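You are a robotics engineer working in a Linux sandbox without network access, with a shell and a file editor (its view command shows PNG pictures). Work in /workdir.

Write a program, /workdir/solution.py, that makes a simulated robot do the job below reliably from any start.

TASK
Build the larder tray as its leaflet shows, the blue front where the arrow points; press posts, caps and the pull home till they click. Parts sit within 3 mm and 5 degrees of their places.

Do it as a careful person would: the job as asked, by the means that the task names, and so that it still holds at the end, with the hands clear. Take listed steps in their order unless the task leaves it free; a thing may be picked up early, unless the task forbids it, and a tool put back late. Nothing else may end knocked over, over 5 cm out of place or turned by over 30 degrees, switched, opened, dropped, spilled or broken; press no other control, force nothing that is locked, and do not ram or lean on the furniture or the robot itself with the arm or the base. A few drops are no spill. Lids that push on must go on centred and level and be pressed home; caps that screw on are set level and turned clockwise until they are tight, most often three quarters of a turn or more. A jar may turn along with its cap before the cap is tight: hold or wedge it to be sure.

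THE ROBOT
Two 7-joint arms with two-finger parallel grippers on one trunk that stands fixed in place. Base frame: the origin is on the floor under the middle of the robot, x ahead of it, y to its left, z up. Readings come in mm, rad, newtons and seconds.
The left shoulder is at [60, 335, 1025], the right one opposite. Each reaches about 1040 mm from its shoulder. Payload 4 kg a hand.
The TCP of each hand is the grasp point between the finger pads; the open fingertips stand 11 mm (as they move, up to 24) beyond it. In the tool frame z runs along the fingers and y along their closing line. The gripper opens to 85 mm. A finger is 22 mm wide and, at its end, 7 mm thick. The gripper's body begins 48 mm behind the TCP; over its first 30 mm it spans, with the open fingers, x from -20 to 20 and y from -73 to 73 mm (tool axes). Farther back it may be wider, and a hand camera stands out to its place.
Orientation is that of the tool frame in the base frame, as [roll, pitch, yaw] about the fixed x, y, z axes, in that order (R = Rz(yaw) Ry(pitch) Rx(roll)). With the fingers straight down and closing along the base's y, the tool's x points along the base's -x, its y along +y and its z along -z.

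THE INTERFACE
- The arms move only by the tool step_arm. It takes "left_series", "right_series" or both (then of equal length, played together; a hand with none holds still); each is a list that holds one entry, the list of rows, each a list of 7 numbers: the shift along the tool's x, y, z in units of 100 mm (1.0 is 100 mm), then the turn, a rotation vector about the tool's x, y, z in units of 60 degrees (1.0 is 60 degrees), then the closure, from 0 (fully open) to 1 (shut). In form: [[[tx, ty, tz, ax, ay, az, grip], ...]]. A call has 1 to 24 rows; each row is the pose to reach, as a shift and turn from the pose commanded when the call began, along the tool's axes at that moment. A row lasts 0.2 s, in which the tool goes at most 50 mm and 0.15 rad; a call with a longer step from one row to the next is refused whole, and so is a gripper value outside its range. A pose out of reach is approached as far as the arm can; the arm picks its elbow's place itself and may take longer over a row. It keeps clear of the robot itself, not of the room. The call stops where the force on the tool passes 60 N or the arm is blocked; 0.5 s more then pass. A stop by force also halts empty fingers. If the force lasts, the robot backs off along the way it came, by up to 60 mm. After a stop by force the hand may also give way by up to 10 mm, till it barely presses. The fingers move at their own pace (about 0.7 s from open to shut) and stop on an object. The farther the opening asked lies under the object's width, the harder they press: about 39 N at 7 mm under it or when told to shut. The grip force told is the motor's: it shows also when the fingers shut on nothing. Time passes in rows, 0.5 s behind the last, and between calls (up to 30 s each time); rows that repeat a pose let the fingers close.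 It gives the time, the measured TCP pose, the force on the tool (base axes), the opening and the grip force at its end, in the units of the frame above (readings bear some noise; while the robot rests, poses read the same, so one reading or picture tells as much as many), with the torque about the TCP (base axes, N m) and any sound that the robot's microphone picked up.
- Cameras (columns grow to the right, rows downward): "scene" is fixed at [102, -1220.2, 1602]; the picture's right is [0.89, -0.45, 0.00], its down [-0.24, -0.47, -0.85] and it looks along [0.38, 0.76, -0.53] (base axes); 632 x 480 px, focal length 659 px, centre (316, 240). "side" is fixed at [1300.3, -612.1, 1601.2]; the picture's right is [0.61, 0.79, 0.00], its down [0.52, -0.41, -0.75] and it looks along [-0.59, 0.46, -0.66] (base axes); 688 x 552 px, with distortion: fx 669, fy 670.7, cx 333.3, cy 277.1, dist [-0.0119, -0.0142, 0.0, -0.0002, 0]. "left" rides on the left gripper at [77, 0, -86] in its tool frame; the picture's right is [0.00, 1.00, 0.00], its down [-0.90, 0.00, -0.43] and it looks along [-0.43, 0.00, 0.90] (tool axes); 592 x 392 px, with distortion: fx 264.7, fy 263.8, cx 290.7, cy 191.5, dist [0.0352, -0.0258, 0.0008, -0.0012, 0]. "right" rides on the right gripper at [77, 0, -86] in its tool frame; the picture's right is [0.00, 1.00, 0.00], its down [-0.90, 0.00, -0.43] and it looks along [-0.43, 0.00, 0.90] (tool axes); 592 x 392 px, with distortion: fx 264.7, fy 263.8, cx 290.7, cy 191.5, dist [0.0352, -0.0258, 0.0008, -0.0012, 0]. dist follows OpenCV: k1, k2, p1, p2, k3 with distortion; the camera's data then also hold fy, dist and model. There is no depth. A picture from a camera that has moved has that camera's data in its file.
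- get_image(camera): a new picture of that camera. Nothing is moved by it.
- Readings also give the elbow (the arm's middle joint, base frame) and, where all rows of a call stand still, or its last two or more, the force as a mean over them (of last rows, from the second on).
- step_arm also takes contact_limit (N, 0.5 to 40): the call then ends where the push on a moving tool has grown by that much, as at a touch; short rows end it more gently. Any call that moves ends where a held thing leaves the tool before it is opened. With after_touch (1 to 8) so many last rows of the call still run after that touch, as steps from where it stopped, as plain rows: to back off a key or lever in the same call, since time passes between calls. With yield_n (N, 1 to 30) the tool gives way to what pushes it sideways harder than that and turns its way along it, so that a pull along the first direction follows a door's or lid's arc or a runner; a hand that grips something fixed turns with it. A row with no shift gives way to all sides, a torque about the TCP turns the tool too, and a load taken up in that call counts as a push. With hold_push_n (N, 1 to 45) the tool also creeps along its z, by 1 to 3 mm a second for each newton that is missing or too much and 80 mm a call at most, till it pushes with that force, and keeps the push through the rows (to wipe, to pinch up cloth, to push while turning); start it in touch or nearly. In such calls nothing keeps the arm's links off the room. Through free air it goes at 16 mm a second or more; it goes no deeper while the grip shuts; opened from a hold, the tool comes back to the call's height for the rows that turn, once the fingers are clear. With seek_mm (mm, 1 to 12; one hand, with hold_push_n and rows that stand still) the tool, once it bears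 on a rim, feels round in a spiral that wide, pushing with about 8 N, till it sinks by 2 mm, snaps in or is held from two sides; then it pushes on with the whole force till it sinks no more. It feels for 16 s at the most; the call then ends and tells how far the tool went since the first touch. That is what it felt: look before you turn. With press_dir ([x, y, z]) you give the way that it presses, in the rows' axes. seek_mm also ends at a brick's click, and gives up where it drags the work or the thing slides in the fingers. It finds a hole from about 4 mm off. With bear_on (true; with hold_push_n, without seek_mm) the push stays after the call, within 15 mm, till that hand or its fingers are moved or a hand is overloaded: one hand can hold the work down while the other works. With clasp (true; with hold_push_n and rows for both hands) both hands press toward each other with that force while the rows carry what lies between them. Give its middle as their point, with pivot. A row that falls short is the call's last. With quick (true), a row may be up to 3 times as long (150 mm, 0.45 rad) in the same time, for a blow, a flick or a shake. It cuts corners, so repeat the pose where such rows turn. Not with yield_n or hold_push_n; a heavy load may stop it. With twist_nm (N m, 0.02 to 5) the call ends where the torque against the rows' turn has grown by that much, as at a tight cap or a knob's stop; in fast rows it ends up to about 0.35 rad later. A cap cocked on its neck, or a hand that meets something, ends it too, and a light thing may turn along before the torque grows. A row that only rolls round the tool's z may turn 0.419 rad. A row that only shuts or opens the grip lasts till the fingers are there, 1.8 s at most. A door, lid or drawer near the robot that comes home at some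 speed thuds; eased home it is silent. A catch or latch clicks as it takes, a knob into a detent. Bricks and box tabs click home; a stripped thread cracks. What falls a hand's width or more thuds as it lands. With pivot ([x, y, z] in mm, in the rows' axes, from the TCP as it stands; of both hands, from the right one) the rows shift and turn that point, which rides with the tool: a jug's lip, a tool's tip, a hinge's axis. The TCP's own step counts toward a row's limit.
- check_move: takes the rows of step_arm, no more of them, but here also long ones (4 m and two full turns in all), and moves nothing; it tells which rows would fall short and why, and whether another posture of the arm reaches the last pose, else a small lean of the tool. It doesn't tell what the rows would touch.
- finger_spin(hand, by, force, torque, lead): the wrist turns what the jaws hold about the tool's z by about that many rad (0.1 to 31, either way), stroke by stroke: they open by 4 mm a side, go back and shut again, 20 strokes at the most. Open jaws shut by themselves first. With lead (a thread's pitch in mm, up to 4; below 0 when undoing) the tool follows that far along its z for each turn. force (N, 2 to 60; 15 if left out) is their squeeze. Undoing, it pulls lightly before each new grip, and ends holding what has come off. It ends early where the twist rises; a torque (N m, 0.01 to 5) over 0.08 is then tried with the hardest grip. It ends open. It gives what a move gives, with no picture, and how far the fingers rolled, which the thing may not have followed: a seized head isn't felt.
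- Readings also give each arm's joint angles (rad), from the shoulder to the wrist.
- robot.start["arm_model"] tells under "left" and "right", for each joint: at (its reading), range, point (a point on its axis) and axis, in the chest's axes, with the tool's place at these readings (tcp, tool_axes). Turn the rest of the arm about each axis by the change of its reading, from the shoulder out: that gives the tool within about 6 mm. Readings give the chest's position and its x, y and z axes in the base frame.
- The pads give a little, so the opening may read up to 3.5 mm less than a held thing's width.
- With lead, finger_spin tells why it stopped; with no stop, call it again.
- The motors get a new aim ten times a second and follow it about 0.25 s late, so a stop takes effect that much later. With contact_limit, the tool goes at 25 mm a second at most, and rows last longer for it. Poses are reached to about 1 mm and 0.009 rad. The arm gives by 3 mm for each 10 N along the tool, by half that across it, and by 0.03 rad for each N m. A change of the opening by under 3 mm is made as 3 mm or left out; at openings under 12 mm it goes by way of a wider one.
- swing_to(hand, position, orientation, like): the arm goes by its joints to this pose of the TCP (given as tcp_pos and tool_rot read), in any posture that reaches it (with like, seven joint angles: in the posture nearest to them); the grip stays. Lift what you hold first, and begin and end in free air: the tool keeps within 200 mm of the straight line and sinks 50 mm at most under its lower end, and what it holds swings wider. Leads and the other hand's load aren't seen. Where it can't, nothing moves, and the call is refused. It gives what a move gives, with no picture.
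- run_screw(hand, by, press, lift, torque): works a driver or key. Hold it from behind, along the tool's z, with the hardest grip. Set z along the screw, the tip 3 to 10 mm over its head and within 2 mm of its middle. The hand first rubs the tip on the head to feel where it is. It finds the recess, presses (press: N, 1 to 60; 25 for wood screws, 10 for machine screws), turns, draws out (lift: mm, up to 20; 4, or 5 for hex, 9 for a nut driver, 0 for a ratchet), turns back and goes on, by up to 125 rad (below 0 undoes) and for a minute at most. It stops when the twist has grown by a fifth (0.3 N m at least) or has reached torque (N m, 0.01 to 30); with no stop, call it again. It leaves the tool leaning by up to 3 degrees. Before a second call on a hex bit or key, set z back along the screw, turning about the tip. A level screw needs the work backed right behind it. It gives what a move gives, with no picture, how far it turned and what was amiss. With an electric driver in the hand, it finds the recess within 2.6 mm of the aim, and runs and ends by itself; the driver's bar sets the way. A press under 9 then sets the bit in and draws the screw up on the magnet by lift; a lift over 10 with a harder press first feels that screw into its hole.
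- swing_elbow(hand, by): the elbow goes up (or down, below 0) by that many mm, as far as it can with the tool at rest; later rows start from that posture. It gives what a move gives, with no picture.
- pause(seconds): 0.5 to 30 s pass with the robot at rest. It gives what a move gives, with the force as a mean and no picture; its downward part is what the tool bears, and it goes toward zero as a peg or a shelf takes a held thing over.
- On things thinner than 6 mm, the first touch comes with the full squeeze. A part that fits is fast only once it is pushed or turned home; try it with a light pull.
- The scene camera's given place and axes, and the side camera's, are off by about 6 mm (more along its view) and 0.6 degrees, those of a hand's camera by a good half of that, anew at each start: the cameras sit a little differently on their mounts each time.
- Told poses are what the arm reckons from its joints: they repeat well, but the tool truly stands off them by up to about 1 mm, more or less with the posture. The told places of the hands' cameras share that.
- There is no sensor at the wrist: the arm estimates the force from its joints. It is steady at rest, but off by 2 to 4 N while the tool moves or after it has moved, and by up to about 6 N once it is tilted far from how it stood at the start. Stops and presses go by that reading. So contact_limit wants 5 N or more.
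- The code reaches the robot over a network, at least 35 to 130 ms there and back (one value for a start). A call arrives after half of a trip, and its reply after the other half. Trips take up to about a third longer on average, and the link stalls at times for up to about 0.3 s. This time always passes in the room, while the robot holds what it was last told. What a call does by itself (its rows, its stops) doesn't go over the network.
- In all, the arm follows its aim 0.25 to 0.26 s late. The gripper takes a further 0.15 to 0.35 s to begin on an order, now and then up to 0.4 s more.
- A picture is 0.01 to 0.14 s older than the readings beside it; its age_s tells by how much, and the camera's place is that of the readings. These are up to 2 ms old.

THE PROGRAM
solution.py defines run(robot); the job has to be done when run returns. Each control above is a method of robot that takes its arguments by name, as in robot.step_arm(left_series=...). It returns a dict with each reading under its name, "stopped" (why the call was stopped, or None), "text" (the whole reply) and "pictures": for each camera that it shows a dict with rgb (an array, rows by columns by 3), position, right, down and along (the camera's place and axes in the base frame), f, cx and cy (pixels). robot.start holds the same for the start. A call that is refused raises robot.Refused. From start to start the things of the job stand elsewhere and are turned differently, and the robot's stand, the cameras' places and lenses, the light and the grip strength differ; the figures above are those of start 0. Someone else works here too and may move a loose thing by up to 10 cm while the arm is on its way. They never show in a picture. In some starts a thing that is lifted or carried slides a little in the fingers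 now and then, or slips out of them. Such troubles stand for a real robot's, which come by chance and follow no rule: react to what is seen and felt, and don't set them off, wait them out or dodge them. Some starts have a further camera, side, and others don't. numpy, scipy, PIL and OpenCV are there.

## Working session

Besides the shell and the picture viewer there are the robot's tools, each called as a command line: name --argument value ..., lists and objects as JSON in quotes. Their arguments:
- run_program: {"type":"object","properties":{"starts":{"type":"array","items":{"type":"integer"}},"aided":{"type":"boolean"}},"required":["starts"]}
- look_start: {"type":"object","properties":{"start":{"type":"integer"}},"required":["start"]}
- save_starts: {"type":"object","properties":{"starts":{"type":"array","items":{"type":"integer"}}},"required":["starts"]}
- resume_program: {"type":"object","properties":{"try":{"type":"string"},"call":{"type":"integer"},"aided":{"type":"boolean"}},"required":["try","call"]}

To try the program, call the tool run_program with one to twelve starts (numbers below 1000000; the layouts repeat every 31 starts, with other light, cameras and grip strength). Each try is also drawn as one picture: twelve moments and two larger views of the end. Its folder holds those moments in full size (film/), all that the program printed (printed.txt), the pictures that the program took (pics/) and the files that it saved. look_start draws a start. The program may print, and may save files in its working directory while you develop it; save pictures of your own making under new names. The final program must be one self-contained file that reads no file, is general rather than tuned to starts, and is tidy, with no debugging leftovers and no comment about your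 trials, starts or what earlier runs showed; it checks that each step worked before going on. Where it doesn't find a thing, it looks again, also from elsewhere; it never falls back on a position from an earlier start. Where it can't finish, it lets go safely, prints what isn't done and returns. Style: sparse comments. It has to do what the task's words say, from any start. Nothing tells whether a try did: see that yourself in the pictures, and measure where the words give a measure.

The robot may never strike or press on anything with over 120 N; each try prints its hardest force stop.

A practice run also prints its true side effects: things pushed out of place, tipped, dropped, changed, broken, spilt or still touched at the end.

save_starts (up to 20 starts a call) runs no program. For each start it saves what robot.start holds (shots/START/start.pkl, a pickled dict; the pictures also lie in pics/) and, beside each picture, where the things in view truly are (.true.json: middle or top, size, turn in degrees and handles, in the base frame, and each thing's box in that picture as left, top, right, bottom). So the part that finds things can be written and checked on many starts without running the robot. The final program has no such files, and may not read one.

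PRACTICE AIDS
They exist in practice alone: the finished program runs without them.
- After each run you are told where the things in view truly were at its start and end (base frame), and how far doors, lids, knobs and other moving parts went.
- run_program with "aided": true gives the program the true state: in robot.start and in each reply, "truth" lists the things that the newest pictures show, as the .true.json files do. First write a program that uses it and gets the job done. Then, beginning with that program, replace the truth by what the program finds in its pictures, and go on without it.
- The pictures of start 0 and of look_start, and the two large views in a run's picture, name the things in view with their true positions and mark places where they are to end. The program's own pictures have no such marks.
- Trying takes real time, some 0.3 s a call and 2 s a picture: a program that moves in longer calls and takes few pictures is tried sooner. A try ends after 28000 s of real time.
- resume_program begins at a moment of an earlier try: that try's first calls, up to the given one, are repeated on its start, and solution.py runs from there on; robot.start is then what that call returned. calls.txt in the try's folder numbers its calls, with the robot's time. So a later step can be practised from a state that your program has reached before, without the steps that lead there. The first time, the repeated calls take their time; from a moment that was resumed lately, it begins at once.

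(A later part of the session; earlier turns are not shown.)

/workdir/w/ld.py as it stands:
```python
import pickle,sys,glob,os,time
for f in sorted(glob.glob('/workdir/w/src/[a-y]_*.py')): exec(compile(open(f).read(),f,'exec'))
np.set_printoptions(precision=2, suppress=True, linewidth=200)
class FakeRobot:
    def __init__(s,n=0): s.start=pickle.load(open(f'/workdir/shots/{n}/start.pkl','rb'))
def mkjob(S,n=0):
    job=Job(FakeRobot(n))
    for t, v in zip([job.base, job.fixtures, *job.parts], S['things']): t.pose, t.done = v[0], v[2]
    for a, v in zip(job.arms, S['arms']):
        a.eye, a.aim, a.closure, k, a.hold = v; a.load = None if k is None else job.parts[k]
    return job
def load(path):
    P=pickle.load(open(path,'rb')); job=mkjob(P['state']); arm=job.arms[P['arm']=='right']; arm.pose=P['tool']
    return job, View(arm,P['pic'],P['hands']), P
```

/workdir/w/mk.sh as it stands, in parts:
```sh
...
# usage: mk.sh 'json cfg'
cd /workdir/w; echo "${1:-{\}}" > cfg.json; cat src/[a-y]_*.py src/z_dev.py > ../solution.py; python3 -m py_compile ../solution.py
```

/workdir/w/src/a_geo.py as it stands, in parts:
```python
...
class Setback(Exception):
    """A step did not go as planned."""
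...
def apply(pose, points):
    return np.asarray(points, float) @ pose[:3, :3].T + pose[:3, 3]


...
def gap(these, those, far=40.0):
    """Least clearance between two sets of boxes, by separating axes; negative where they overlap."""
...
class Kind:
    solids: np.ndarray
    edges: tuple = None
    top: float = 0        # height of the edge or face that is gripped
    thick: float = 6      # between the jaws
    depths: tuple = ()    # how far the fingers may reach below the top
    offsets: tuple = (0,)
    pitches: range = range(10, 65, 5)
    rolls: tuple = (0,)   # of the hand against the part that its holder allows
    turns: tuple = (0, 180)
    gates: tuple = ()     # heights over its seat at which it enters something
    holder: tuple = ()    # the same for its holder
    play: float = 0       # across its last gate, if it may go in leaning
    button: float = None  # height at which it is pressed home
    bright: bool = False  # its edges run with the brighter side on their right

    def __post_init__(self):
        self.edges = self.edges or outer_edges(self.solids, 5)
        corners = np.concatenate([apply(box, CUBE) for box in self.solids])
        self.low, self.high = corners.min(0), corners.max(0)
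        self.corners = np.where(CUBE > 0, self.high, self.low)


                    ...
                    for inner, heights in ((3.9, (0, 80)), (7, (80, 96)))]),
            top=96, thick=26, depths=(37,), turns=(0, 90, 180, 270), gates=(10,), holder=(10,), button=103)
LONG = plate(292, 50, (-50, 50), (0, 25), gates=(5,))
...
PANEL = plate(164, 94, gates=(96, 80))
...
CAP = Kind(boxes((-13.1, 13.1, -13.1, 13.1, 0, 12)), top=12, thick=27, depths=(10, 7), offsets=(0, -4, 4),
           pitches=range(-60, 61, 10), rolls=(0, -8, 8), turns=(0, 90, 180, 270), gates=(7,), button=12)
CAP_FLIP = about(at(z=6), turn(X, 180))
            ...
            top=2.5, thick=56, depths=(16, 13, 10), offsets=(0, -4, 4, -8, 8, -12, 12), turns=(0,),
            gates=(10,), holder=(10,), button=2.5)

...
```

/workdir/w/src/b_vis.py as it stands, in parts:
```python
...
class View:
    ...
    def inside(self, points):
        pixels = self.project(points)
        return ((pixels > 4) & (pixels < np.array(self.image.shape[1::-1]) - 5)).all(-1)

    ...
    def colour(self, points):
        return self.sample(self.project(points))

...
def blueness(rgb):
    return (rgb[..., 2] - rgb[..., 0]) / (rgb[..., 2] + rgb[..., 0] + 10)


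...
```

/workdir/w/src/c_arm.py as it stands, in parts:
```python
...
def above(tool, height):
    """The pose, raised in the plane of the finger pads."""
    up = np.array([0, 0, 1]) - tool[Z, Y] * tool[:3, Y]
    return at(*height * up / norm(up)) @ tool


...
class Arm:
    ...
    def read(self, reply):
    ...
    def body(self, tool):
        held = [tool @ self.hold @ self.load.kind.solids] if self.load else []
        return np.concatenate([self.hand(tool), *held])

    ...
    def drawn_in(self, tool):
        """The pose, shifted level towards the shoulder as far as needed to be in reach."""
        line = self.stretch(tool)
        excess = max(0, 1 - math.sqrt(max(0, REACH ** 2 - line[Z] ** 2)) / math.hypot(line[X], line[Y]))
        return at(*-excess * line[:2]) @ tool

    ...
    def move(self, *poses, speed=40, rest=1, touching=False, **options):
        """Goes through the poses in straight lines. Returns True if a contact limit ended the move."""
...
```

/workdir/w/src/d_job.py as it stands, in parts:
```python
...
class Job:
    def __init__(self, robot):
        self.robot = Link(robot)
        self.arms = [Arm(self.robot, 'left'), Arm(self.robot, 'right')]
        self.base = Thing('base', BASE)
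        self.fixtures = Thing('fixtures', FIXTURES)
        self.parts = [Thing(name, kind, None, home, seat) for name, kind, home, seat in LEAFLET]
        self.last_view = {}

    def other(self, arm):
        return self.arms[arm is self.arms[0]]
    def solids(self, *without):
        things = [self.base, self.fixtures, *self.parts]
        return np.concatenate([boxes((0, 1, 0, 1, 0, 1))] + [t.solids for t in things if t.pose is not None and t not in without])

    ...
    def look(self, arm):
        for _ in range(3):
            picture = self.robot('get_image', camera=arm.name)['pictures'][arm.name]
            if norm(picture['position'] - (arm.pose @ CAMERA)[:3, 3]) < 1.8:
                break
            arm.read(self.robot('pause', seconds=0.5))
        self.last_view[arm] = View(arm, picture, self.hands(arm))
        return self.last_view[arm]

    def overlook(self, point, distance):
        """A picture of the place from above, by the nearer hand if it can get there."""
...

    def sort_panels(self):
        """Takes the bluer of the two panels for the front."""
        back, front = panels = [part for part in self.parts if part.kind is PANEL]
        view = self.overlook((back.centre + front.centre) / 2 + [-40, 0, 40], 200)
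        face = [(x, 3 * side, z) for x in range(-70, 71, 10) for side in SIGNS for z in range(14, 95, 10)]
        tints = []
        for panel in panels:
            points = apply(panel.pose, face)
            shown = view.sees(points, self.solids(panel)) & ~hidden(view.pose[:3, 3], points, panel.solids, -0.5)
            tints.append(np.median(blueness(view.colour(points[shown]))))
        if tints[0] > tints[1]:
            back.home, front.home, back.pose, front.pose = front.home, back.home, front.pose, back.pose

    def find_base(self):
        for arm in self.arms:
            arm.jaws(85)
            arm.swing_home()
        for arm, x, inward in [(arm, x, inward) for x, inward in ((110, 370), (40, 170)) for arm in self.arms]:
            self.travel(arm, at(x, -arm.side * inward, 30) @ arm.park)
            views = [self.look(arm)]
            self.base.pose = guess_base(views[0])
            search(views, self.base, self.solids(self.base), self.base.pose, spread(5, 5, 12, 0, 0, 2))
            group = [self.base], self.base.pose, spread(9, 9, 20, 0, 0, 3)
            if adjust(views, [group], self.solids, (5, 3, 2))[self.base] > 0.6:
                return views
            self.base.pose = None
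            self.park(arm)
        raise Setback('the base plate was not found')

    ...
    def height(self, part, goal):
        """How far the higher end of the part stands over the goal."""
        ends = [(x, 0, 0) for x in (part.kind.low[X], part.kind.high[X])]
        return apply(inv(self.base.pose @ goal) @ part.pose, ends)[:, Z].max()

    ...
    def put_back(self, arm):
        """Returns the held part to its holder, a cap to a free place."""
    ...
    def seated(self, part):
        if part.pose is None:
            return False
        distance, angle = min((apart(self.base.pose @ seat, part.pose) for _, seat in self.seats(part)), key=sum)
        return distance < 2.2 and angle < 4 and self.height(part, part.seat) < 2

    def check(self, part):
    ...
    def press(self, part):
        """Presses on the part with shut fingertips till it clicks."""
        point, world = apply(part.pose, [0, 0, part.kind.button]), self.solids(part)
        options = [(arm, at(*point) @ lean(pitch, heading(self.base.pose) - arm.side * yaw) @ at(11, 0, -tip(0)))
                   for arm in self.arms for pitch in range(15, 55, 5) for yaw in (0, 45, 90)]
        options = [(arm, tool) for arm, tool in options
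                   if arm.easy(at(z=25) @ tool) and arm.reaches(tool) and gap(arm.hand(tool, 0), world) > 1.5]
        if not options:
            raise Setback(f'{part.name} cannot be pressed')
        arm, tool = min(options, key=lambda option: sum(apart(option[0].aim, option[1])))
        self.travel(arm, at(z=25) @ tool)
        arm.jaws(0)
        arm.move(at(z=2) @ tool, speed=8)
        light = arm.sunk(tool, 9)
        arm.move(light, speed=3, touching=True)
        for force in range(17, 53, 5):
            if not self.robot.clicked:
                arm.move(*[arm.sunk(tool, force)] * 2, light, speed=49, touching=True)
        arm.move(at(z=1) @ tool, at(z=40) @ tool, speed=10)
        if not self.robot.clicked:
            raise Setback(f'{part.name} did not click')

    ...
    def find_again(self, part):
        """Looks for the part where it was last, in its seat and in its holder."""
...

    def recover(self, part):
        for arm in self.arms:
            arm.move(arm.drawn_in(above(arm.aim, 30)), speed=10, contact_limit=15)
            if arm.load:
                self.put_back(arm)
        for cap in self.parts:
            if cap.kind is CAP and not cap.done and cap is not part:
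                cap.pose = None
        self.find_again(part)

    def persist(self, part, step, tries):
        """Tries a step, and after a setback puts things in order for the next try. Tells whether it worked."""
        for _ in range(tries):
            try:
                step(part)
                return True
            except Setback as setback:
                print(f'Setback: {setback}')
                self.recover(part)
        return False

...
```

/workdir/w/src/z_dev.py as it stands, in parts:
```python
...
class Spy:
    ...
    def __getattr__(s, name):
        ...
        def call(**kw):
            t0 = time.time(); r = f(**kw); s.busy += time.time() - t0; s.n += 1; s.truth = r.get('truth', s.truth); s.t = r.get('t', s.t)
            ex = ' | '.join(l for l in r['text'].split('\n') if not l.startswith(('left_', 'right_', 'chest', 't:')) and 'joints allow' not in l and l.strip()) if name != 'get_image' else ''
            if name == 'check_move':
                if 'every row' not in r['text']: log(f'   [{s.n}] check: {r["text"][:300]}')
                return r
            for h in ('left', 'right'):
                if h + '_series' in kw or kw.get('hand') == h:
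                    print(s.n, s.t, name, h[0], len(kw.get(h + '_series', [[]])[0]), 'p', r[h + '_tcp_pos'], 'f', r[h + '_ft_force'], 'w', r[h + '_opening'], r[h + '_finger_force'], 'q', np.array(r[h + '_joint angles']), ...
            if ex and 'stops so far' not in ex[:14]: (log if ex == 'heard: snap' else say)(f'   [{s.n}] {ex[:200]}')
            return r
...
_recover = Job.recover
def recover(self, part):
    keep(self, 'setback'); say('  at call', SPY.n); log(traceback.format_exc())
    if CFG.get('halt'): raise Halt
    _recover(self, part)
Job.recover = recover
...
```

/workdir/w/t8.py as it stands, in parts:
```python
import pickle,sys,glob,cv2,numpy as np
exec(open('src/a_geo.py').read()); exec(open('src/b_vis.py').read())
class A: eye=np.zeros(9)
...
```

View /workdir/w/a.png

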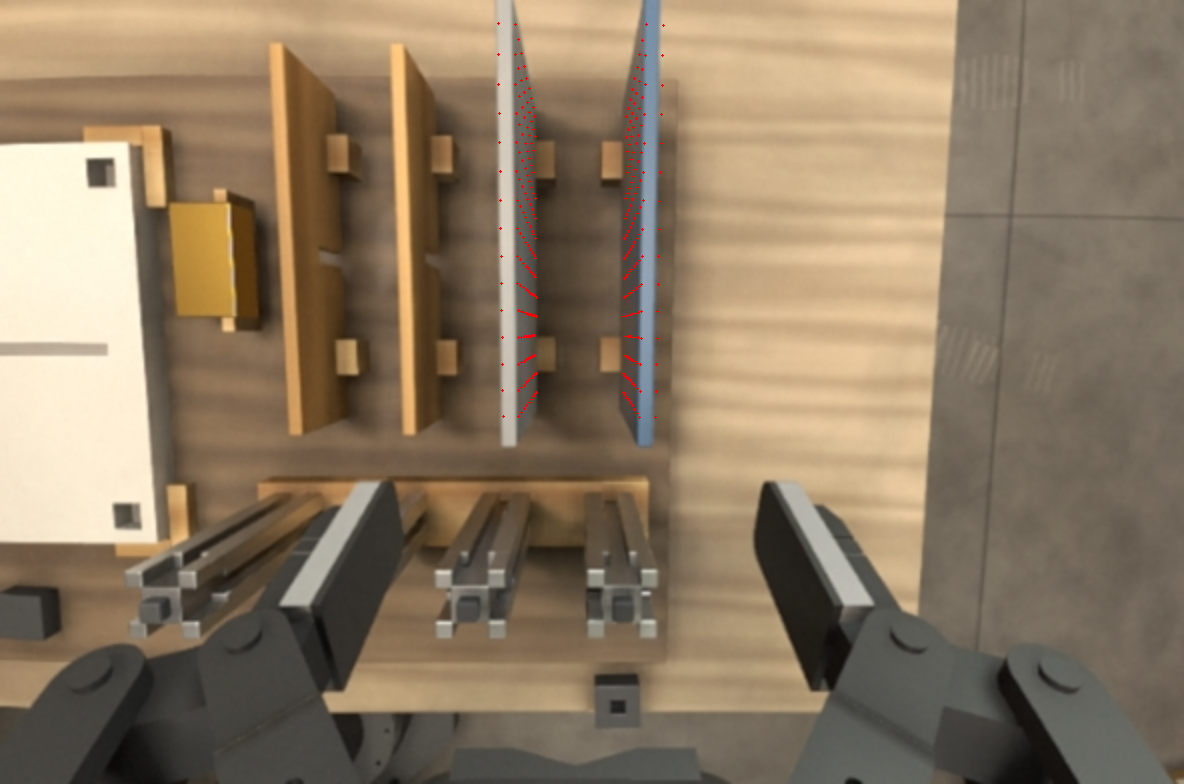

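```bash
cd /workdir/w; awk '($1>=580 && $1<=586) || ($1>=648&&$1<=654) || ($1>=768&&$1<=776) || ($1>=845 && $1<=866)' ../runs/022_start5/moves.txt | sed 's/ q \[.*e \[[^]]*\]//' | cut -c1-150; awk '($1>=106 && $1<=115) || ($1>=236&&$1<=244)' ../runs/021_start5/moves.txt | sed 's/ q \[.*e \[[^]]*\]//' | cut -c1-150
```

```text
581 771.0 step_arm l 4 p [806.6, 69.9, 927.9] f [0.9, 0.4, -0.5] w 85.2 0.0 
582 772.8 step_arm l 1 p [806.5, 69.8, 927.9] f [0.9, 0.5, -0.5] w 0.0 33.5 
583 774.1 step_arm l 4 p [806.9, 69.2, 905.0] f [0.6, -0.9, -1.3] w 0.0 32.9 
584 775.7 step_arm l 5 p [807.0, 69.2, 903.2] f [1.9, -0.9, 8.2] w 0.0 31.3 
585 777.0 step_arm l 4 p [807.7, 69.4, 902.1] f [1.9, -1.2, 7.8] w 0.0 30.8 heard: snap
586 779.0 step_arm l 7 p [806.9, 69.7, 943.2] f [0.9, 0.2, -1.9] w 0.0 32.8 
649 861.0 step_arm r 2 p [807.1, -229.6, 927.7] f [-0.8, 2.8, 0.0] w 36.0 0.0 
650 862.3 step_arm r 1 p [807.1, -229.6, 927.4] f [-0.8, 2.8, -0.1] w 0.0 30.9 
651 863.7 step_arm r 4 p [806.9, -229.9, 903.9] f [-1.1, 2.9, 1.0] w 0.0 30.7 
652 865.2 step_arm r 5 p [806.9, -229.8, 902.0] f [-0.9, 3.1, 8.3] w 0.0 31.2 
653 866.7 step_arm r 4 p [806.9, -229.8, 900.8] f [-1.9, 3.4, 7.1] w 0.0 31.2 heard: snap
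654 868.5 step_arm r 6 p [807.3, -230.0, 942.7] f [-0.8, 2.0, -0.6] w 0.0 31.1 
769 1033.4 step_arm r 2 p [625.8, -241.5, 923.9] f [0.2, 2.3, 1.7] w 36.0 0.0 
770 1034.7 step_arm r 1 p [625.7, -241.4, 923.9] f [0.4, 2.4, 1.6] w 0.0 32.9 
771 1036.1 step_arm r 4 p [625.3, -241.3, 901.4] f [-1.4, 2.5, 1.8] w 0.0 33.1 
772 1037.4 step_arm r 4 p [625.4, -240.9, 900.3] f [-1.2, 1.7, 11.4] w 0.0 30.6 
773 1038.8 step_arm r 4 p [625.2, -240.7, 900.2] f [-1.8, 1.7, 11.8] w 0.0 30.9 
774 1040.1 step_arm r 4 p [625.3, -240.7, 900.2] f [-3.2, 1.4, 11.5] w 0.0 30.8 
775 1041.5 step_arm r 4 p [624.9, -241.1, 899.1] f [-0.7, 0.9, 8.6] w 0.0 30.5 heard: snap
776 1043.2 step_arm r 6 p [625.5, -240.8, 939.5] f [0.6, 2.4, 1.6] w 0.0 32.1 
845 1130.5 step_arm r 6 p [714.1, 85.3, 874.5] f [-1.6, 1.8, 0.4] w 56.1 40.1 
848 1132.7 step_arm r 5 p [713.7, 85.1, 872.0] f [-1.4, 1.3, 3.7] w 56.1 40.1 
849 1133.8 step_arm r 1 p [713.3, 84.8, 868.4] f [-1.0, 2.1, 1.1] w 64.8 0.1 
850 1135.4 step_arm r 5 p [713.4, 84.6, 918.2] f [-0.6, 1.8, 1.6] w 64.8 0.0 
854 1137.0 step_arm r 2 p [713.3, 76.6, 916.1] f [-0.2, 1.9, 1.1] w 64.8 0.0 
855 1138.3 step_arm r 1 p [713.4, 76.5, 916.1] f [-0.3, 1.8, 1.1] w 0.0 32.9 
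856 1139.7 step_arm r 4 p [714.4, 75.6, 893.3] f [-0.4, 2.6, 0.4] w 0.0 33.4 
857 1141.3 step_arm r 5 p [714.1, 75.7, 890.1] f [-0.8, 2.9, 8.6] w 0.0 31.7 
858 1142.6 step_arm r 4 p [714.1, 75.8, 890.0] f [-0.8, 2.9, 8.5] w 0.0 30.8 
859 1144.0 step_arm r 4 p [714.1, 75.7, 890.0] f [-1.7, 2.8, 8.9] w 0.0 31.0 
860 1145.3 step_arm r 4 p [713.9, 75.7, 890.0] f [-1.3, 2.7, 8.8] w 0.0 31.1 
861 1146.7 step_arm r 4 p [713.9, 75.8, 890.1] f [-1.2, 2.1, 8.2] w 0.0 31.1 
862 1148.0 step_arm r 4 p [714.0, 75.7, 890.0] f [-1.0, 1.9, 8.4] w 0.0 30.5 
863 1149.4 step_arm r 4 p [714.0, 75.7, 890.0] f [-1.0, 2.0, 8.8] w 0.0 31.4 
864 1150.8 step_arm r 4 p [714.0, 75.7, 890.0] f [-0.8, 1.4, 9.2] w 0.0 30.7 
865 1152.1 step_arm r 4 p [714.1, 75.6, 889.6] f [-0.6, 1.0, 8.3] w 0.0 31.1 heard: snap
866 1154.1 step_arm r 7 p [713.9, 75.8, 931.0] f [0.6, 1.1, -1.3] w 0.0 32.8 
108 141.2 step_arm l 3 p [796.4, 69.8, 920.5] f [0.2, 1.5, -1.1] w 35.3 0.0 
109 142.5 step_arm l 1 p [796.4, 69.8, 920.5] f [0.1, 1.5, -1.0] w 0.0 30.7 
110 143.9 step_arm l 4 p [796.1, 70.6, 897.1] f [1.2, 0.8, -1.4] w 0.0 30.4 
111 145.4 step_arm l 5 p [796.3, 69.8, 895.7] f [0.9, 0.4, 6.8] w 0.0 31.4 
112 146.8 step_arm l 4 p [796.4, 69.6, 895.7] f [0.7, 0.6, 7.0] w 0.0 30.8 
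113 148.2 step_arm l 4 p [796.6, 69.8, 895.6] f [0.1, -1.4, 7.0] w 0.0 31.1 
114 149.5 step_arm l 4 p [795.8, 70.2, 894.5] f [3.0, -1.0, 6.2] w 0.0 31.0 heard: snap
115 151.5 step_arm l 7 p [796.3, 70.0, 936.1] f [1.4, 1.0, -1.8] w 0.0 31.2 
236 313.3 step_arm r 1 p [627.0, -230.5, 922.0] f [0.1, 2.4, -0.1] w 0.0 30.3 
237 314.6 step_arm r 4 p [627.0, -231.0, 898.4] f [-0.3, 1.1, 0.7] w 0.0 29.8 
238 316.0 step_arm r 4 p [627.6, -230.4, 896.3] f [-1.3, 0.3, 5.8] w 0.0 30.5 
239 317.3 step_arm r 4 p [627.7, -230.7, 896.3] f [-0.8, 0.7, 5.4] w 0.0 30.6 
240 318.7 step_arm r 4 p [627.4, -230.8, 896.3] f [-0.8, 0.7, 6.6] w 0.0 31.5 
241 320.1 step_arm r 4 p [627.3, -230.4, 896.2] f [-0.7, 1.6, 7.1] w 0.0 30.7 
242 321.4 step_arm r 4 p [627.4, -230.7, 896.3] f [-1.3, 1.4, 5.9] w 0.0 31.3 
243 322.8 step_arm r 4 p [627.1, -230.9, 895.1] f [-0.2, 0.6, 5.8] w 0.0 30.8 heard: snap
244 324.5 step_arm r 6 p [627.9, -231.1, 936.7] f [0.5, 2.1, -0.1] w 0.0 29.9 
```

```bash
cd /workdir/w; python3 - <<'E'
s=open('src/a_geo.py').read()
s=s.replace("    button: float = None  # height at which it is pressed home","    button: tuple = ()    # where it is pressed home")
s=s.replace("button=103)","button=(0, 0, 103))").replace("button=12)","button=(0, 0, 12))").replace("button=2.5)","button=(-8, 0, 2.5))")
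open('src/a_geo.py','w').write(s)
s=open('src/d_job.py').read()
a=s.index("    def sort_panels"); b=s.index("    def find_base")
s=s[:a]+'''    def sort_panels(self):
        """Takes the blue one of the two panels for the front. Their top edges show the colour best."""
        back, front = [part for part in self.parts if part.kind is PANEL]
        edge = [[(x, y, PANEL.top) for y in (-2, 0, 2)] for x in range(-70, 41, 5)]
        for distance in (240, 300, 200):
            view = self.overlook((back.centre + front.centre) / 2 + [-20, 0, 45], distance)
            lead = np.median(np.subtract(*(blueness(view.colour(apply(p.pose, edge))).max(1) for p in (front, back))))
            if lead < -0.06:
                back.home, front.home, back.pose, front.pose = front.home, back.home, front.pose, back.pose
            if abs(lead) > 0.06:
                return
        raise Setback('the blue front was not found')

'''+s[b:]
s=s.replace("""        return distance < 2.2 and angle < 4 and self.height(part, part.seat) < 2
""","""        unpressed = 2.3 * bool(part.kind.button)
        return distance < 2.2 + unpressed and angle < 4 + unpressed and self.height(part, part.seat) < 2 + unpressed
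""")
s=s.replace("apply(part.pose, [0, 0, part.kind.button])","apply(part.pose, part.kind.button)")
s=s.replace("for force in range(17, 53, 5):","for force in range(17, 68, 5):")
s=s.replace("""        self.last_view = {}
""","""        self.last_view = {}
        self.handled = None
""")
s=s.replace("""        for _ in range(3):
            plan, before = self.plan(part, goals), part.pose""","""        self.handled = part
        for _ in range(3):
            plan, before = self.plan(part, goals), part.pose""")
s=s.replace("""    def recover(self, part):
        for arm in self.arms:
            arm.move(arm.drawn_in(above(arm.aim, 30)), speed=10, contact_limit=15)
            if arm.load:
                self.put_back(arm)
        for cap in self.parts:
            if cap.kind is CAP and not cap.done and cap is not part:
                cap.pose = None
        self.find_again(part)
""","""    def recover(self):
        for arm in self.arms:
            if gap(arm.body(arm.pose), self.solids(arm.load)) < 15:
                arm.move(arm.drawn_in(above(arm.aim, 30)), speed=10, contact_limit=15)
            if arm.load:
                self.put_back(arm)
        self.find_again(self.handled)
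""")
s=s.replace("""            try:
                step(part)
                return True
            except Setback as setback:
                print(f'Setback: {setback}')
                self.recover(part)""","""            self.handled = part
            try:
                step(part)
                return True
            except Setback as setback:
                print(f'Setback: {setback}')
                self.recover()""")
open('src/d_job.py','w').write(s)
s=open('src/z_dev.py').read()
s=s.replace("def recover(self, part):","def recover(self):").replace("_recover(self, part)","_recover(self)")
open('src/z_dev.py','w').write(s)
E
cat > t15.py <<'E'
exec(open('ld.py').read())
for f in ['../runs/021_start5/p0040.pkl']+[f'../runs/020_start{s}/p0044.pkl' for s in (9,30)]+[f'../runs/020_start{s}/p0038.pkl' for s in (5,20,9,30,4)]:
    job,view,P=load(f)
    back, front = [part for part in job.parts if part.kind is PANEL]
    edge = [[(x, y, PANEL.top) for y in (-2, 0, 2)] for x in range(-70, 41, 5)]
    d=np.subtract(*(blueness(view.colour(apply(p.pose, edge))).max(1) for p in (front, back)))
    print(f[-22:],view.inside(apply(front.pose,edge)).mean().round(2),np.median(d),d[:3])
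E
python3 t15.py; ./mk.sh '{}'
```

```text
s/021_start5/p0040.pkl 1.0 0.16062558 [0.21 0.2  0.19]
s/020_start9/p0044.pkl 1.0 0.15002137 [0.17 0.16 0.15]
/020_start30/p0044.pkl 1.0 0.13897434 [0.16 0.14 0.14]
s/020_start5/p0038.pkl 0.13 0.0 [0.21 0.21 0.21]
/020_start20/p0038.pkl 0.09 0.0 [0.2  0.2  0.21]
s/020_start9/p0038.pkl 0.09 0.0 [0.15 0.16 0.15]
/020_start30/p0038.pkl 0.04 0.0 [0.18 0.19 0.  ]
s/020_start4/p0038.pkl 0.09 0.0 [0.16 0.17 0.  ]
```

run_program --starts '[102]' --aided true

```text
start 102: the program ran to its end; ended at 815 s after 590 calls; force stops 0; side effects: none; picture: runs/023_start102/film.png
truly, at the start (base frame, mm): side pane middle [695.0, 490.0, 785.0], turned 0.0 degrees; gallery rail middle [695.0, 335.0, 770.0], turned 0.0 degrees; side pane middle [695.0, 440.0, 785.0], turned 0.0 degrees; gallery rail middle [695.0, 287.0, 770.0], turned 0.0 degrees; front panel middle [763.0, -348.0, 803.0], turned -90.0 degrees; back panel middle [763.0, -296.0, 803.0], turned -90.0 degrees; long divider middle [695.0, 388.0, 781.0], turned 0.0 degrees; cross divider middle [763.0, -244.0, 781.0], turned -90.0 degrees; cross divider middle [763.0, -192.0, 781.0], turned -90.0 degrees; corner post middle [625.0, -171.0, 811.0], turned -90.0 degrees; post cap middle [715.0, -384.0, 753.0], turned -177.0 degrees; corner post middle [625.0, -227.0, 811.0], turned -90.0 degrees; post cap middle [540.0, -81.0, 758.0], turned -158.0 degrees; corner post middle [625.0, -283.0, 811.0], turned -90.0 degrees; post cap middle [610.0, -385.0, 753.0], turned -94.0 degrees; corner post middle [625.0, -339.0, 811.0], turned -90.0 degrees
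truly, at the end (base frame, mm): side pane middle [624.0, 70.0, 797.0], turned -90.0 degrees; gallery rail middle [805.0, 70.0, 854.0], turned -90.0 degrees; side pane middle [805.0, 70.0, 797.0], turned -90.0 degrees; gallery rail middle [625.0, 70.0, 854.0], turned -90.0 degrees; front panel middle [714.0, 220.0, 815.0], turned -90.0 degrees; back panel middle [715.0, -80.0, 815.0], turned -90.0 degrees; long divider middle [715.0, 70.0, 788.0], turned -90.0 degrees; cross divider middle [715.0, 120.0, 788.0], turned -90.0 degrees; cross divider middle [715.0, 20.0, 788.0], turned -90.0 degrees; corner post middle [805.0, 220.0, 814.0], turned 0.0 degrees; post cap middle [715.0, -385.0, 753.0], turned -179.0 degrees; corner post middle [805.0, -80.0, 814.0], turned 0.0 degrees; post cap middle [805.0, 220.0, 870.0], turned -90.0 degrees; corner post middle [625.0, 220.0, 814.0], turned -90.0 degrees; post cap middle [676.0, -441.0, 746.0], turned -179.0 degrees; corner post middle [625.0, -80.0, 814.0], turned -90.0 degrees
]
   [503] head pan, tilt: [0.155, 0.805]
   [504] head pan, tilt: [0.155, 0.805]
   [505] head pan, tilt: [0.155, 0.805]
   [506] head pan, tilt: [0.155, 0.805]
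   [508] head pan, tilt: [0.155, 0.805]
   [510] head pan, tilt: [0.155, 0.805]
   [513] head pan, tilt: [0.155, 0.805]
   [514] head pan, tilt: [0.155, 0.805]
   [515] head pan, tilt: [0.155, 0.805]
   [518] head pan, tilt: [0.155, 0.805]
   [519] head pan, tilt: [0.155, 0.805]
   [520] head pan, tilt: [0.155, 0.805]
   [524] head pan, tilt: [0.155, 0.805]
   [526] head pan, tilt: [0.155, 0.805]
   [527] head pan, tilt: [0.155, 0.805]
   [529] head pan, tilt: [0.155, 0.805]
   [530] head pan, tilt: [0.155, 0.805]
   [531] head pan, tilt: [0.155, 0.805]
   [532] head pan, tilt: [0.155, 0.805]
   [533] head pan, tilt: [0.155, 0.805]
   [535] head pan, tilt: [0.155, 0.805]
   [537] head pan, tilt: [0.155, 0.805]
   [540] head pan, tilt: [0.155, 0.805]
   [543] head pan, tilt: [0.155, 0.805]
   [544] head pan, tilt: [0.155, 0.805]
   [545] head pan, tilt: [0.155, 0.805]
   [548] head pan, tilt: [0.155, 0.805]
   [549] head pan, tilt: [0.155, 0.805]
   [550] head pan, tilt: [0.155, 0.805]
   [554] head pan, tilt: [0.155, 0.805]
   [555] head pan, tilt: [0.155, 0.805]
   [556] head pan, tilt: [0.155, 0.805]
   [557] head pan, tilt: [0.155, 0.805]
   [558] head pan, tilt: [0.155, 0.805]
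   [559] head pan, tilt: [0.155, 0.805]
   [560] head pan, tilt: [0.155, 0.805] | heard: snap
   [561] head pan, tilt: [0.155, 0.805]
   [563] head pan, tilt: [0.155, 0.805]
   [565] head pan, tilt: [0.155, 0.805]
   [566] head pan, tilt: [0.155, 0.805]
   [568] head pan, tilt: [0.155, 0.805]
   [569] head pan, tilt: [0.155, 0.805]
   [570] head pan, tilt: [0.155, 0.805]
   [571] head pan, tilt: [0.155, 0.805]
   [572] head pan, tilt: [0.155, 0.805]
   [575] head pan, tilt: [0.155, 0.805]
   [578] head pan, tilt: [0.155, 0.805]
Setback: swing_to was refused: it found no way there; nothing moved
  at call 578
Stopped: swing_to was refused: it found no way there; nothing moved
   [582] head pan, tilt: [0.155, 0.805]
   [583] head pan, tilt: [0.155, 0.805] | stopped in row 16 (right hand): the force on the tool changed by as much as was asked; the commanded pose now lies on the row's line, as far along as the tool got
   [584] head pan, tilt: [0.155, 0.805]
   [585] head pan, tilt: [0.155, 0.805]
   [587] head pan, tilt: [0.155, 0.805]
   [588] head pan, tilt: [0.155, 0.805]
Not done: cap 2, cap 3, cap 4, pull
end 588 1222
```

run_program --starts '[123]' --aided true

```text
start 123: the program ran to its end; ended at 1063 s after 773 calls; force stops 0; side effects: none; picture: runs/024_start123/film.png
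truly, at the start (base frame, mm): side pane middle [695.0, 390.0, 785.0], turned 0.0 degrees; gallery rail middle [695.0, 235.0, 770.0], turned 0.0 degrees; side pane middle [695.0, 340.0, 785.0], turned 0.0 degrees; gallery rail middle [695.0, 187.0, 770.0], turned 0.0 degrees; front panel middle [763.0, -448.0, 803.0], turned -90.0 degrees; back panel middle [763.0, -396.0, 803.0], turned -90.0 degrees; long divider middle [695.0, 288.0, 781.0], turned 0.0 degrees; cross divider middle [763.0, -344.0, 781.0], turned -90.0 degrees; cross divider middle [763.0, -292.0, 781.0], turned -90.0 degrees; corner post middle [625.0, -271.0, 811.0], turned -90.0 degrees; post cap middle [858.0, -120.0, 758.0], turned -52.0 degrees; corner post middle [625.0, -327.0, 811.0], turned -90.0 degrees; post cap middle [556.0, -157.0, 758.0], turned 110.0 degrees; corner post middle [625.0, -383.0, 811.0], turned -90.0 degrees; post cap middle [580.0, -389.0, 758.0], turned -166.0 degrees; corner post middle [625.0, -439.0, 811.0], turned -90.0 degrees
truly, at the end (base frame, mm): side pane middle [626.0, -31.0, 797.0], turned -90.0 degrees; gallery rail middle [805.0, -30.0, 854.0], turned 90.0 degrees; side pane middle [806.0, -31.0, 797.0], turned -90.0 degrees; gallery rail middle [625.0, -30.0, 854.0], turned -90.0 degrees; front panel middle [716.0, 120.0, 815.0], turned -90.0 degrees; back panel middle [715.0, -180.0, 815.0], turned -90.0 degrees; long divider middle [715.0, -30.0, 788.0], turned -90.0 degrees; cross divider middle [716.0, 20.0, 788.0], turned -90.0 degrees; cross divider middle [715.0, -80.0, 788.0], turned -90.0 degrees; corner post middle [806.0, 120.0, 814.0], turned 0.0 degrees; post cap middle [805.0, -180.0, 870.0], turned -90.0 degrees; corner post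 middle [805.0, -180.0, 814.0], turned -180.0 degrees; post cap middle [625.0, -180.0, 870.0], turned 90.0 degrees; corner post middle [626.0, 120.0, 814.0], turned -90.0 degrees; post cap middle [626.0, 120.0, 870.0], turned -180.0 degrees; corner post middle [625.0, -180.0, 814.0], turned -90.0 degrees
  fit[659] t=914 cap 3 q=0.85/0.84 moved[-0.1  -0.41  1.5   3.21 -0.11 -0.06] seat[ 0.59  0.32 22.76  3.49 -0.2  -0.09] true[ 0.46  0.33 -0.33] yaw 180.0 tilt 1
  fit[747] t=1031 pull q=0.81/0.45 moved[-0.36  0.15 -0.86 -0.05  4.1  -0.34] seat[ 0.16  0.26 23.58 -0.13  4.21 -0.3 ] 
  fit[760] t=1042 pull q=0.94/0.69 moved[-0.21 -0.35  1.27 -2.    2.37  0.1 ] seat[-0.24 -0.25  1.27 -2.    2.37  0.04] 
The tray is built.
end 773 1693
```

```bash
cd /workdir/runs; for d in 023* 024*; do stat -c '%n %w %y' $d/p0007.pkl $d/log.txt; done
```

```text
023_start102/p0007.pkl 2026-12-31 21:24:15.923077874 +0000 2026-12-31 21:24:15.927917447 +0000
023_start102/log.txt 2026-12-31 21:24:02.559077310 +0000 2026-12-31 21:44:24.363128844 +0000
024_start123/p0007.pkl 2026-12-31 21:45:28.563131552 +0000 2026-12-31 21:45:28.566425698 +0000
024_start123/log.txt 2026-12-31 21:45:14.543130960 +0000 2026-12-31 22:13:27.495202366 +0000
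```

```bash
cd /workdir/w; sed -i "s/not l.startswith(('left_', 'right_', 'chest', 't:'))/not l.startswith(('left_', 'right_', 'chest', 't:', 'head pan'))/" src/z_dev.py; grep -v 'head pan\|^$' ../runs/023_start102/log.txt | cut -c1-260 | sed 's/  */ /g' | sed -n '/== cap 2/,$p'; awk '($1>=561)' ../runs/023_start102/moves.txt | sed 's/head pan.*805\]//; s/  */ /g' | cut -c1-190; grep -h 'check:' ../runs/02[234]*/log.txt | cut -c1-230 | sed 's/row [0-9, ]* (/(/' | head -30
```

```text
== cap 2 call 561 t=764.8 real=1164 robot=1092
 plan cap 2: right cost 15 pitch 20 dir [-0.01 0.8 -0.6 ] tcp [-4.98 0. 28.29] roll 0 strain [-46. 86. 91.] goal [ 90. -150. 96.] (0.1s)
 plan cap 3: right cost 25 pitch 20 dir [ 0.35 0.4 -0.85] tcp [-3.82 0. 31.29] roll 8 strain [-24. 40. 14.] goal [ 90. -150. 96.] (0.2s)
 plan cap 4: right cost 39 pitch 20 dir [-0.14 0.2 -0.97] tcp [ 0. 7.82 31.29] roll 8 strain [-80. 88. 81.] goal [ 90. -150. 96.] (0.3s)
 plan cap 2: right cost 15 pitch 20 dir [-0.01 0.8 -0.6 ] tcp [-4.98 0. 28.29] roll 0 strain [-46. 86. 91.] goal [ 90. -150. 96.] (0.1s)
 fit[567] t=776 cap 2 q=0.86/0.59 moved[-0.29 0.52 0.22 0.98 0.24 1.59] true[-1.15 -0.17 -1.38] yaw -90.0 tilt 34
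 [573] check: right hand would fall short: row 15 (row 15: joint 7 at its end (1 is at the shoulder); short by 9.0 mm and 0.035 rad; another posture of the arm reaches the last pose)
 [576] check: right hand would fall short: row 15 (row 15: joint 7 at its end (1 is at the shoulder); short by 9.0 mm and 0.035 rad; another posture of the arm reaches the last pose)
== setback call 578 t=788.2 real=1193 robot=1120
 at call 578
Traceback (most recent call last):
 File "solution.py", line 1290, in persist
 step(part)
 ~~~~^^^^^^
 File "solution.py", line 1418, in mount
 _mount(self, part)
 ~~~~~~^^^^^^^^^^^^
 File "solution.py", line 1257, in mount
 self.place(arm, part.seat, part.kind.gates)
 ~~~~~~~~~~^^^^^^^^^^^^^^^^^^^^^^^^^^^^^^^^^
 File "solution.py", line 1139, in place
 self.travel(arm, tool(hover))
 ~~~~~~~~~~~^^^^^^^^^^^^^^^^^^
 File "solution.py", line 862, in travel
 self.park(each)
 ~~~~~~~~~^^^^^^
 File "solution.py", line 876, in park
 arm.swing_home()
 ~~~~~~~~~~~~~~^^
 File "solution.py", line 726, in swing_home
 self.read(self.robot('swing_to', hand=self.name, position=self.park[:3, 3].tolist(),
 ~~~~~~~~~~^^^^^^^^^^^^^^^^^^^^^^^^^^^^^^^^^^^^^^^^^^^^^^^^^^^^^^^^^^^^^^^^
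 File "solution.py", line 589, in __call__
 raise Setback(f'{control} was refused: {refusal}') from None
<run_path>.Setback: swing_to was refused: it found no way there; nothing moved
 [579] check: right hand would fall short: row 16, 17 (row 16: joint 7 at its end (1 is at the shoulder); short by 13.0 mm and 0.0 rad; another posture of the arm reaches the last pose)
 [580] check: right hand would fall short: row 16, 17 (row 16: joint 7 at its end (1 is at the shoulder); short by 13.0 mm and 0.0 rad; another posture of the arm reaches the last pose)
end 588 1222
561 764.8 step_arm l 6 p [807.0, 221.0, 943.4] f [0.8, -1.4, -0.1] w 0.0 35.9 q [ 0.38 0.98 0.66 0.78 -0.55 1.16 0.07] e [ 388 206 1257] 
563 769.2 step_arm l 15 p [479.5, 489.2, 1043.1] f [-0.5, -1.1, -0.9] w 0.0 36.4 q [ 0.2 0.09 0.78 1.9 -0.4 0.83 0.78] e [ 105 328 1443] 
565 774.9 step_arm r 22 p [617.0, -400.6, 829.6] f [0.1, -0.8, 1.4] w 85.2 0.0 q [-0.31 1.2 0.51 1.03 2. -1.78 -0.7 ] e [ 432 -456 1176] 
566 776.3 step_arm r 1 p [617.0, -400.5, 829.6] f [0.2, -0.7, 1.4] w 36.7 0.0 q [-0.31 1.19 0.51 1.03 2. -1.78 -0.7 ] e [ 432 -456 1177] 
568 777.5 step_arm r 2 p [614.0, -400.9, 800.5] f [-0.8, -0.9, 0.8] w 36.7 0.1 q [-0.31 1.24 0.51 1.01 2. -1.76 -0.67] e [ 438 -458 1157] 
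569 779.5 step_arm r 4 p [612.2, -401.4, 770.7] f [-0.8, -1.1, 1.0] w 36.4 0.0 q [-0.32 1.29 0.5 1. 2. -1.73 -0.64] e [ 443 -461 1138] 
570 780.8 step_arm r 1 p [612.3, -401.5, 770.8] f [-0.9, -0.7, 1.8] w 27.2 46.5 q [-0.32 1.29 0.5 0.99 2. -1.74 -0.64] e [ 444 -462 1137] 
571 782.0 step_arm r 3 p [612.3, -401.4, 770.8] f [-0.9, -0.7, 1.6] w 27.2 46.7 q [-0.32 1.29 0.5 0.99 2. -1.74 -0.64] e [ 444 -462 1137] 
572 783.8 step_arm r 4 p [612.4, -401.0, 798.7] f [-1.0, -0.7, -0.4] w 27.2 46.9 q [-0.31 1.25 0.51 1.01 2.01 -1.76 -0.66] e [ 439 -458 1156] 
575 784.9 step_arm l 2 p [480.2, 490.5, 1045.0] f [-0.2, -0.7, -0.4] w 0.0 36.0 q [ 0.2 0.1 0.78 1.88 -0.41 0.86 0.79] e [ 108 328 1443] 
578 788.2 step_arm r 13 p [480.6, -489.3, 1045.9] f [0.9, 0.3, -1.3] w 27.2 46.1 q [ 0.72 0.36 1.62 1.89 2.35 -1.09 -1.97] e [ 185 -237 1416] 
582 790.8 step_arm r 8 p [669.8, -440.2, 908.4] f [-0.2, -0.3, 0.4] w 27.2 46.9 q [ 0.41 0.84 1.14 1.62 1.93 -0.98 -2.05] e [ 354 -213 1302] 
583 797.2 step_arm r 18 p [669.0, -440.3, 771.5] f [0.2, 0.1, 0.2] w 27.2 46.9 q [ 0.33 1.04 0.96 1.72 1.59 -0.82 -1.76] e [ 408 -220 1234] | stopped in row 16 (right hand): the force on the
584 798.4 step_arm r 1 p [669.8, -440.3, 771.3] f [0.2, -0.2, 0.0] w 36.0 0.1 q [ 0.33 1.04 0.96 1.72 1.59 -0.82 -1.76] e [ 408 -220 1234] 
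585 800.0 step_arm r 5 p [669.6, -440.2, 821.7] f [1.0, -1.3, -0.6] w 36.0 0.1 q [ 0.36 0.95 1.02 1.7 1.73 -0.86 -1.87] e [ 387 -217 1264] 
587 802.6 step_arm r 9 p [480.9, -489.2, 1045.2] f [0.5, -0.1, -0.4] w 36.0 0.1 q [ 0.71 0.36 1.61 1.89 2.35 -1.08 -1.97] e [ 185 -238 1416] 
588 815.3 swing_to r 0 p [479.9, -489.9, 1044.8] f [0.7, -0.8, -0.7] w 36.0 0.0 q [-0.54 0.09 -0.03 1.86 -0.28 0.82 0.67] e [ 91 -355 1444] 
   [573] check: right hand would fall short: (row 15: joint 7 at its end (1 is at the shoulder); short by 9.0 mm and 0.035 rad; another posture of the arm reaches the last pose)
   [576] check: right hand would fall short: (row 15: joint 7 at its end (1 is at the shoulder); short by 9.0 mm and 0.035 rad; another posture of the arm reaches the last pose)
   [579] check: right hand would fall short: (row 16: joint 7 at its end (1 is at the shoulder); short by 13.0 mm and 0.0 rad; another posture of the arm reaches the last pose)
   [580] check: right hand would fall short: (row 16: joint 7 at its end (1 is at the shoulder); short by 13.0 mm and 0.0 rad; another posture of the arm reaches the last pose)
```

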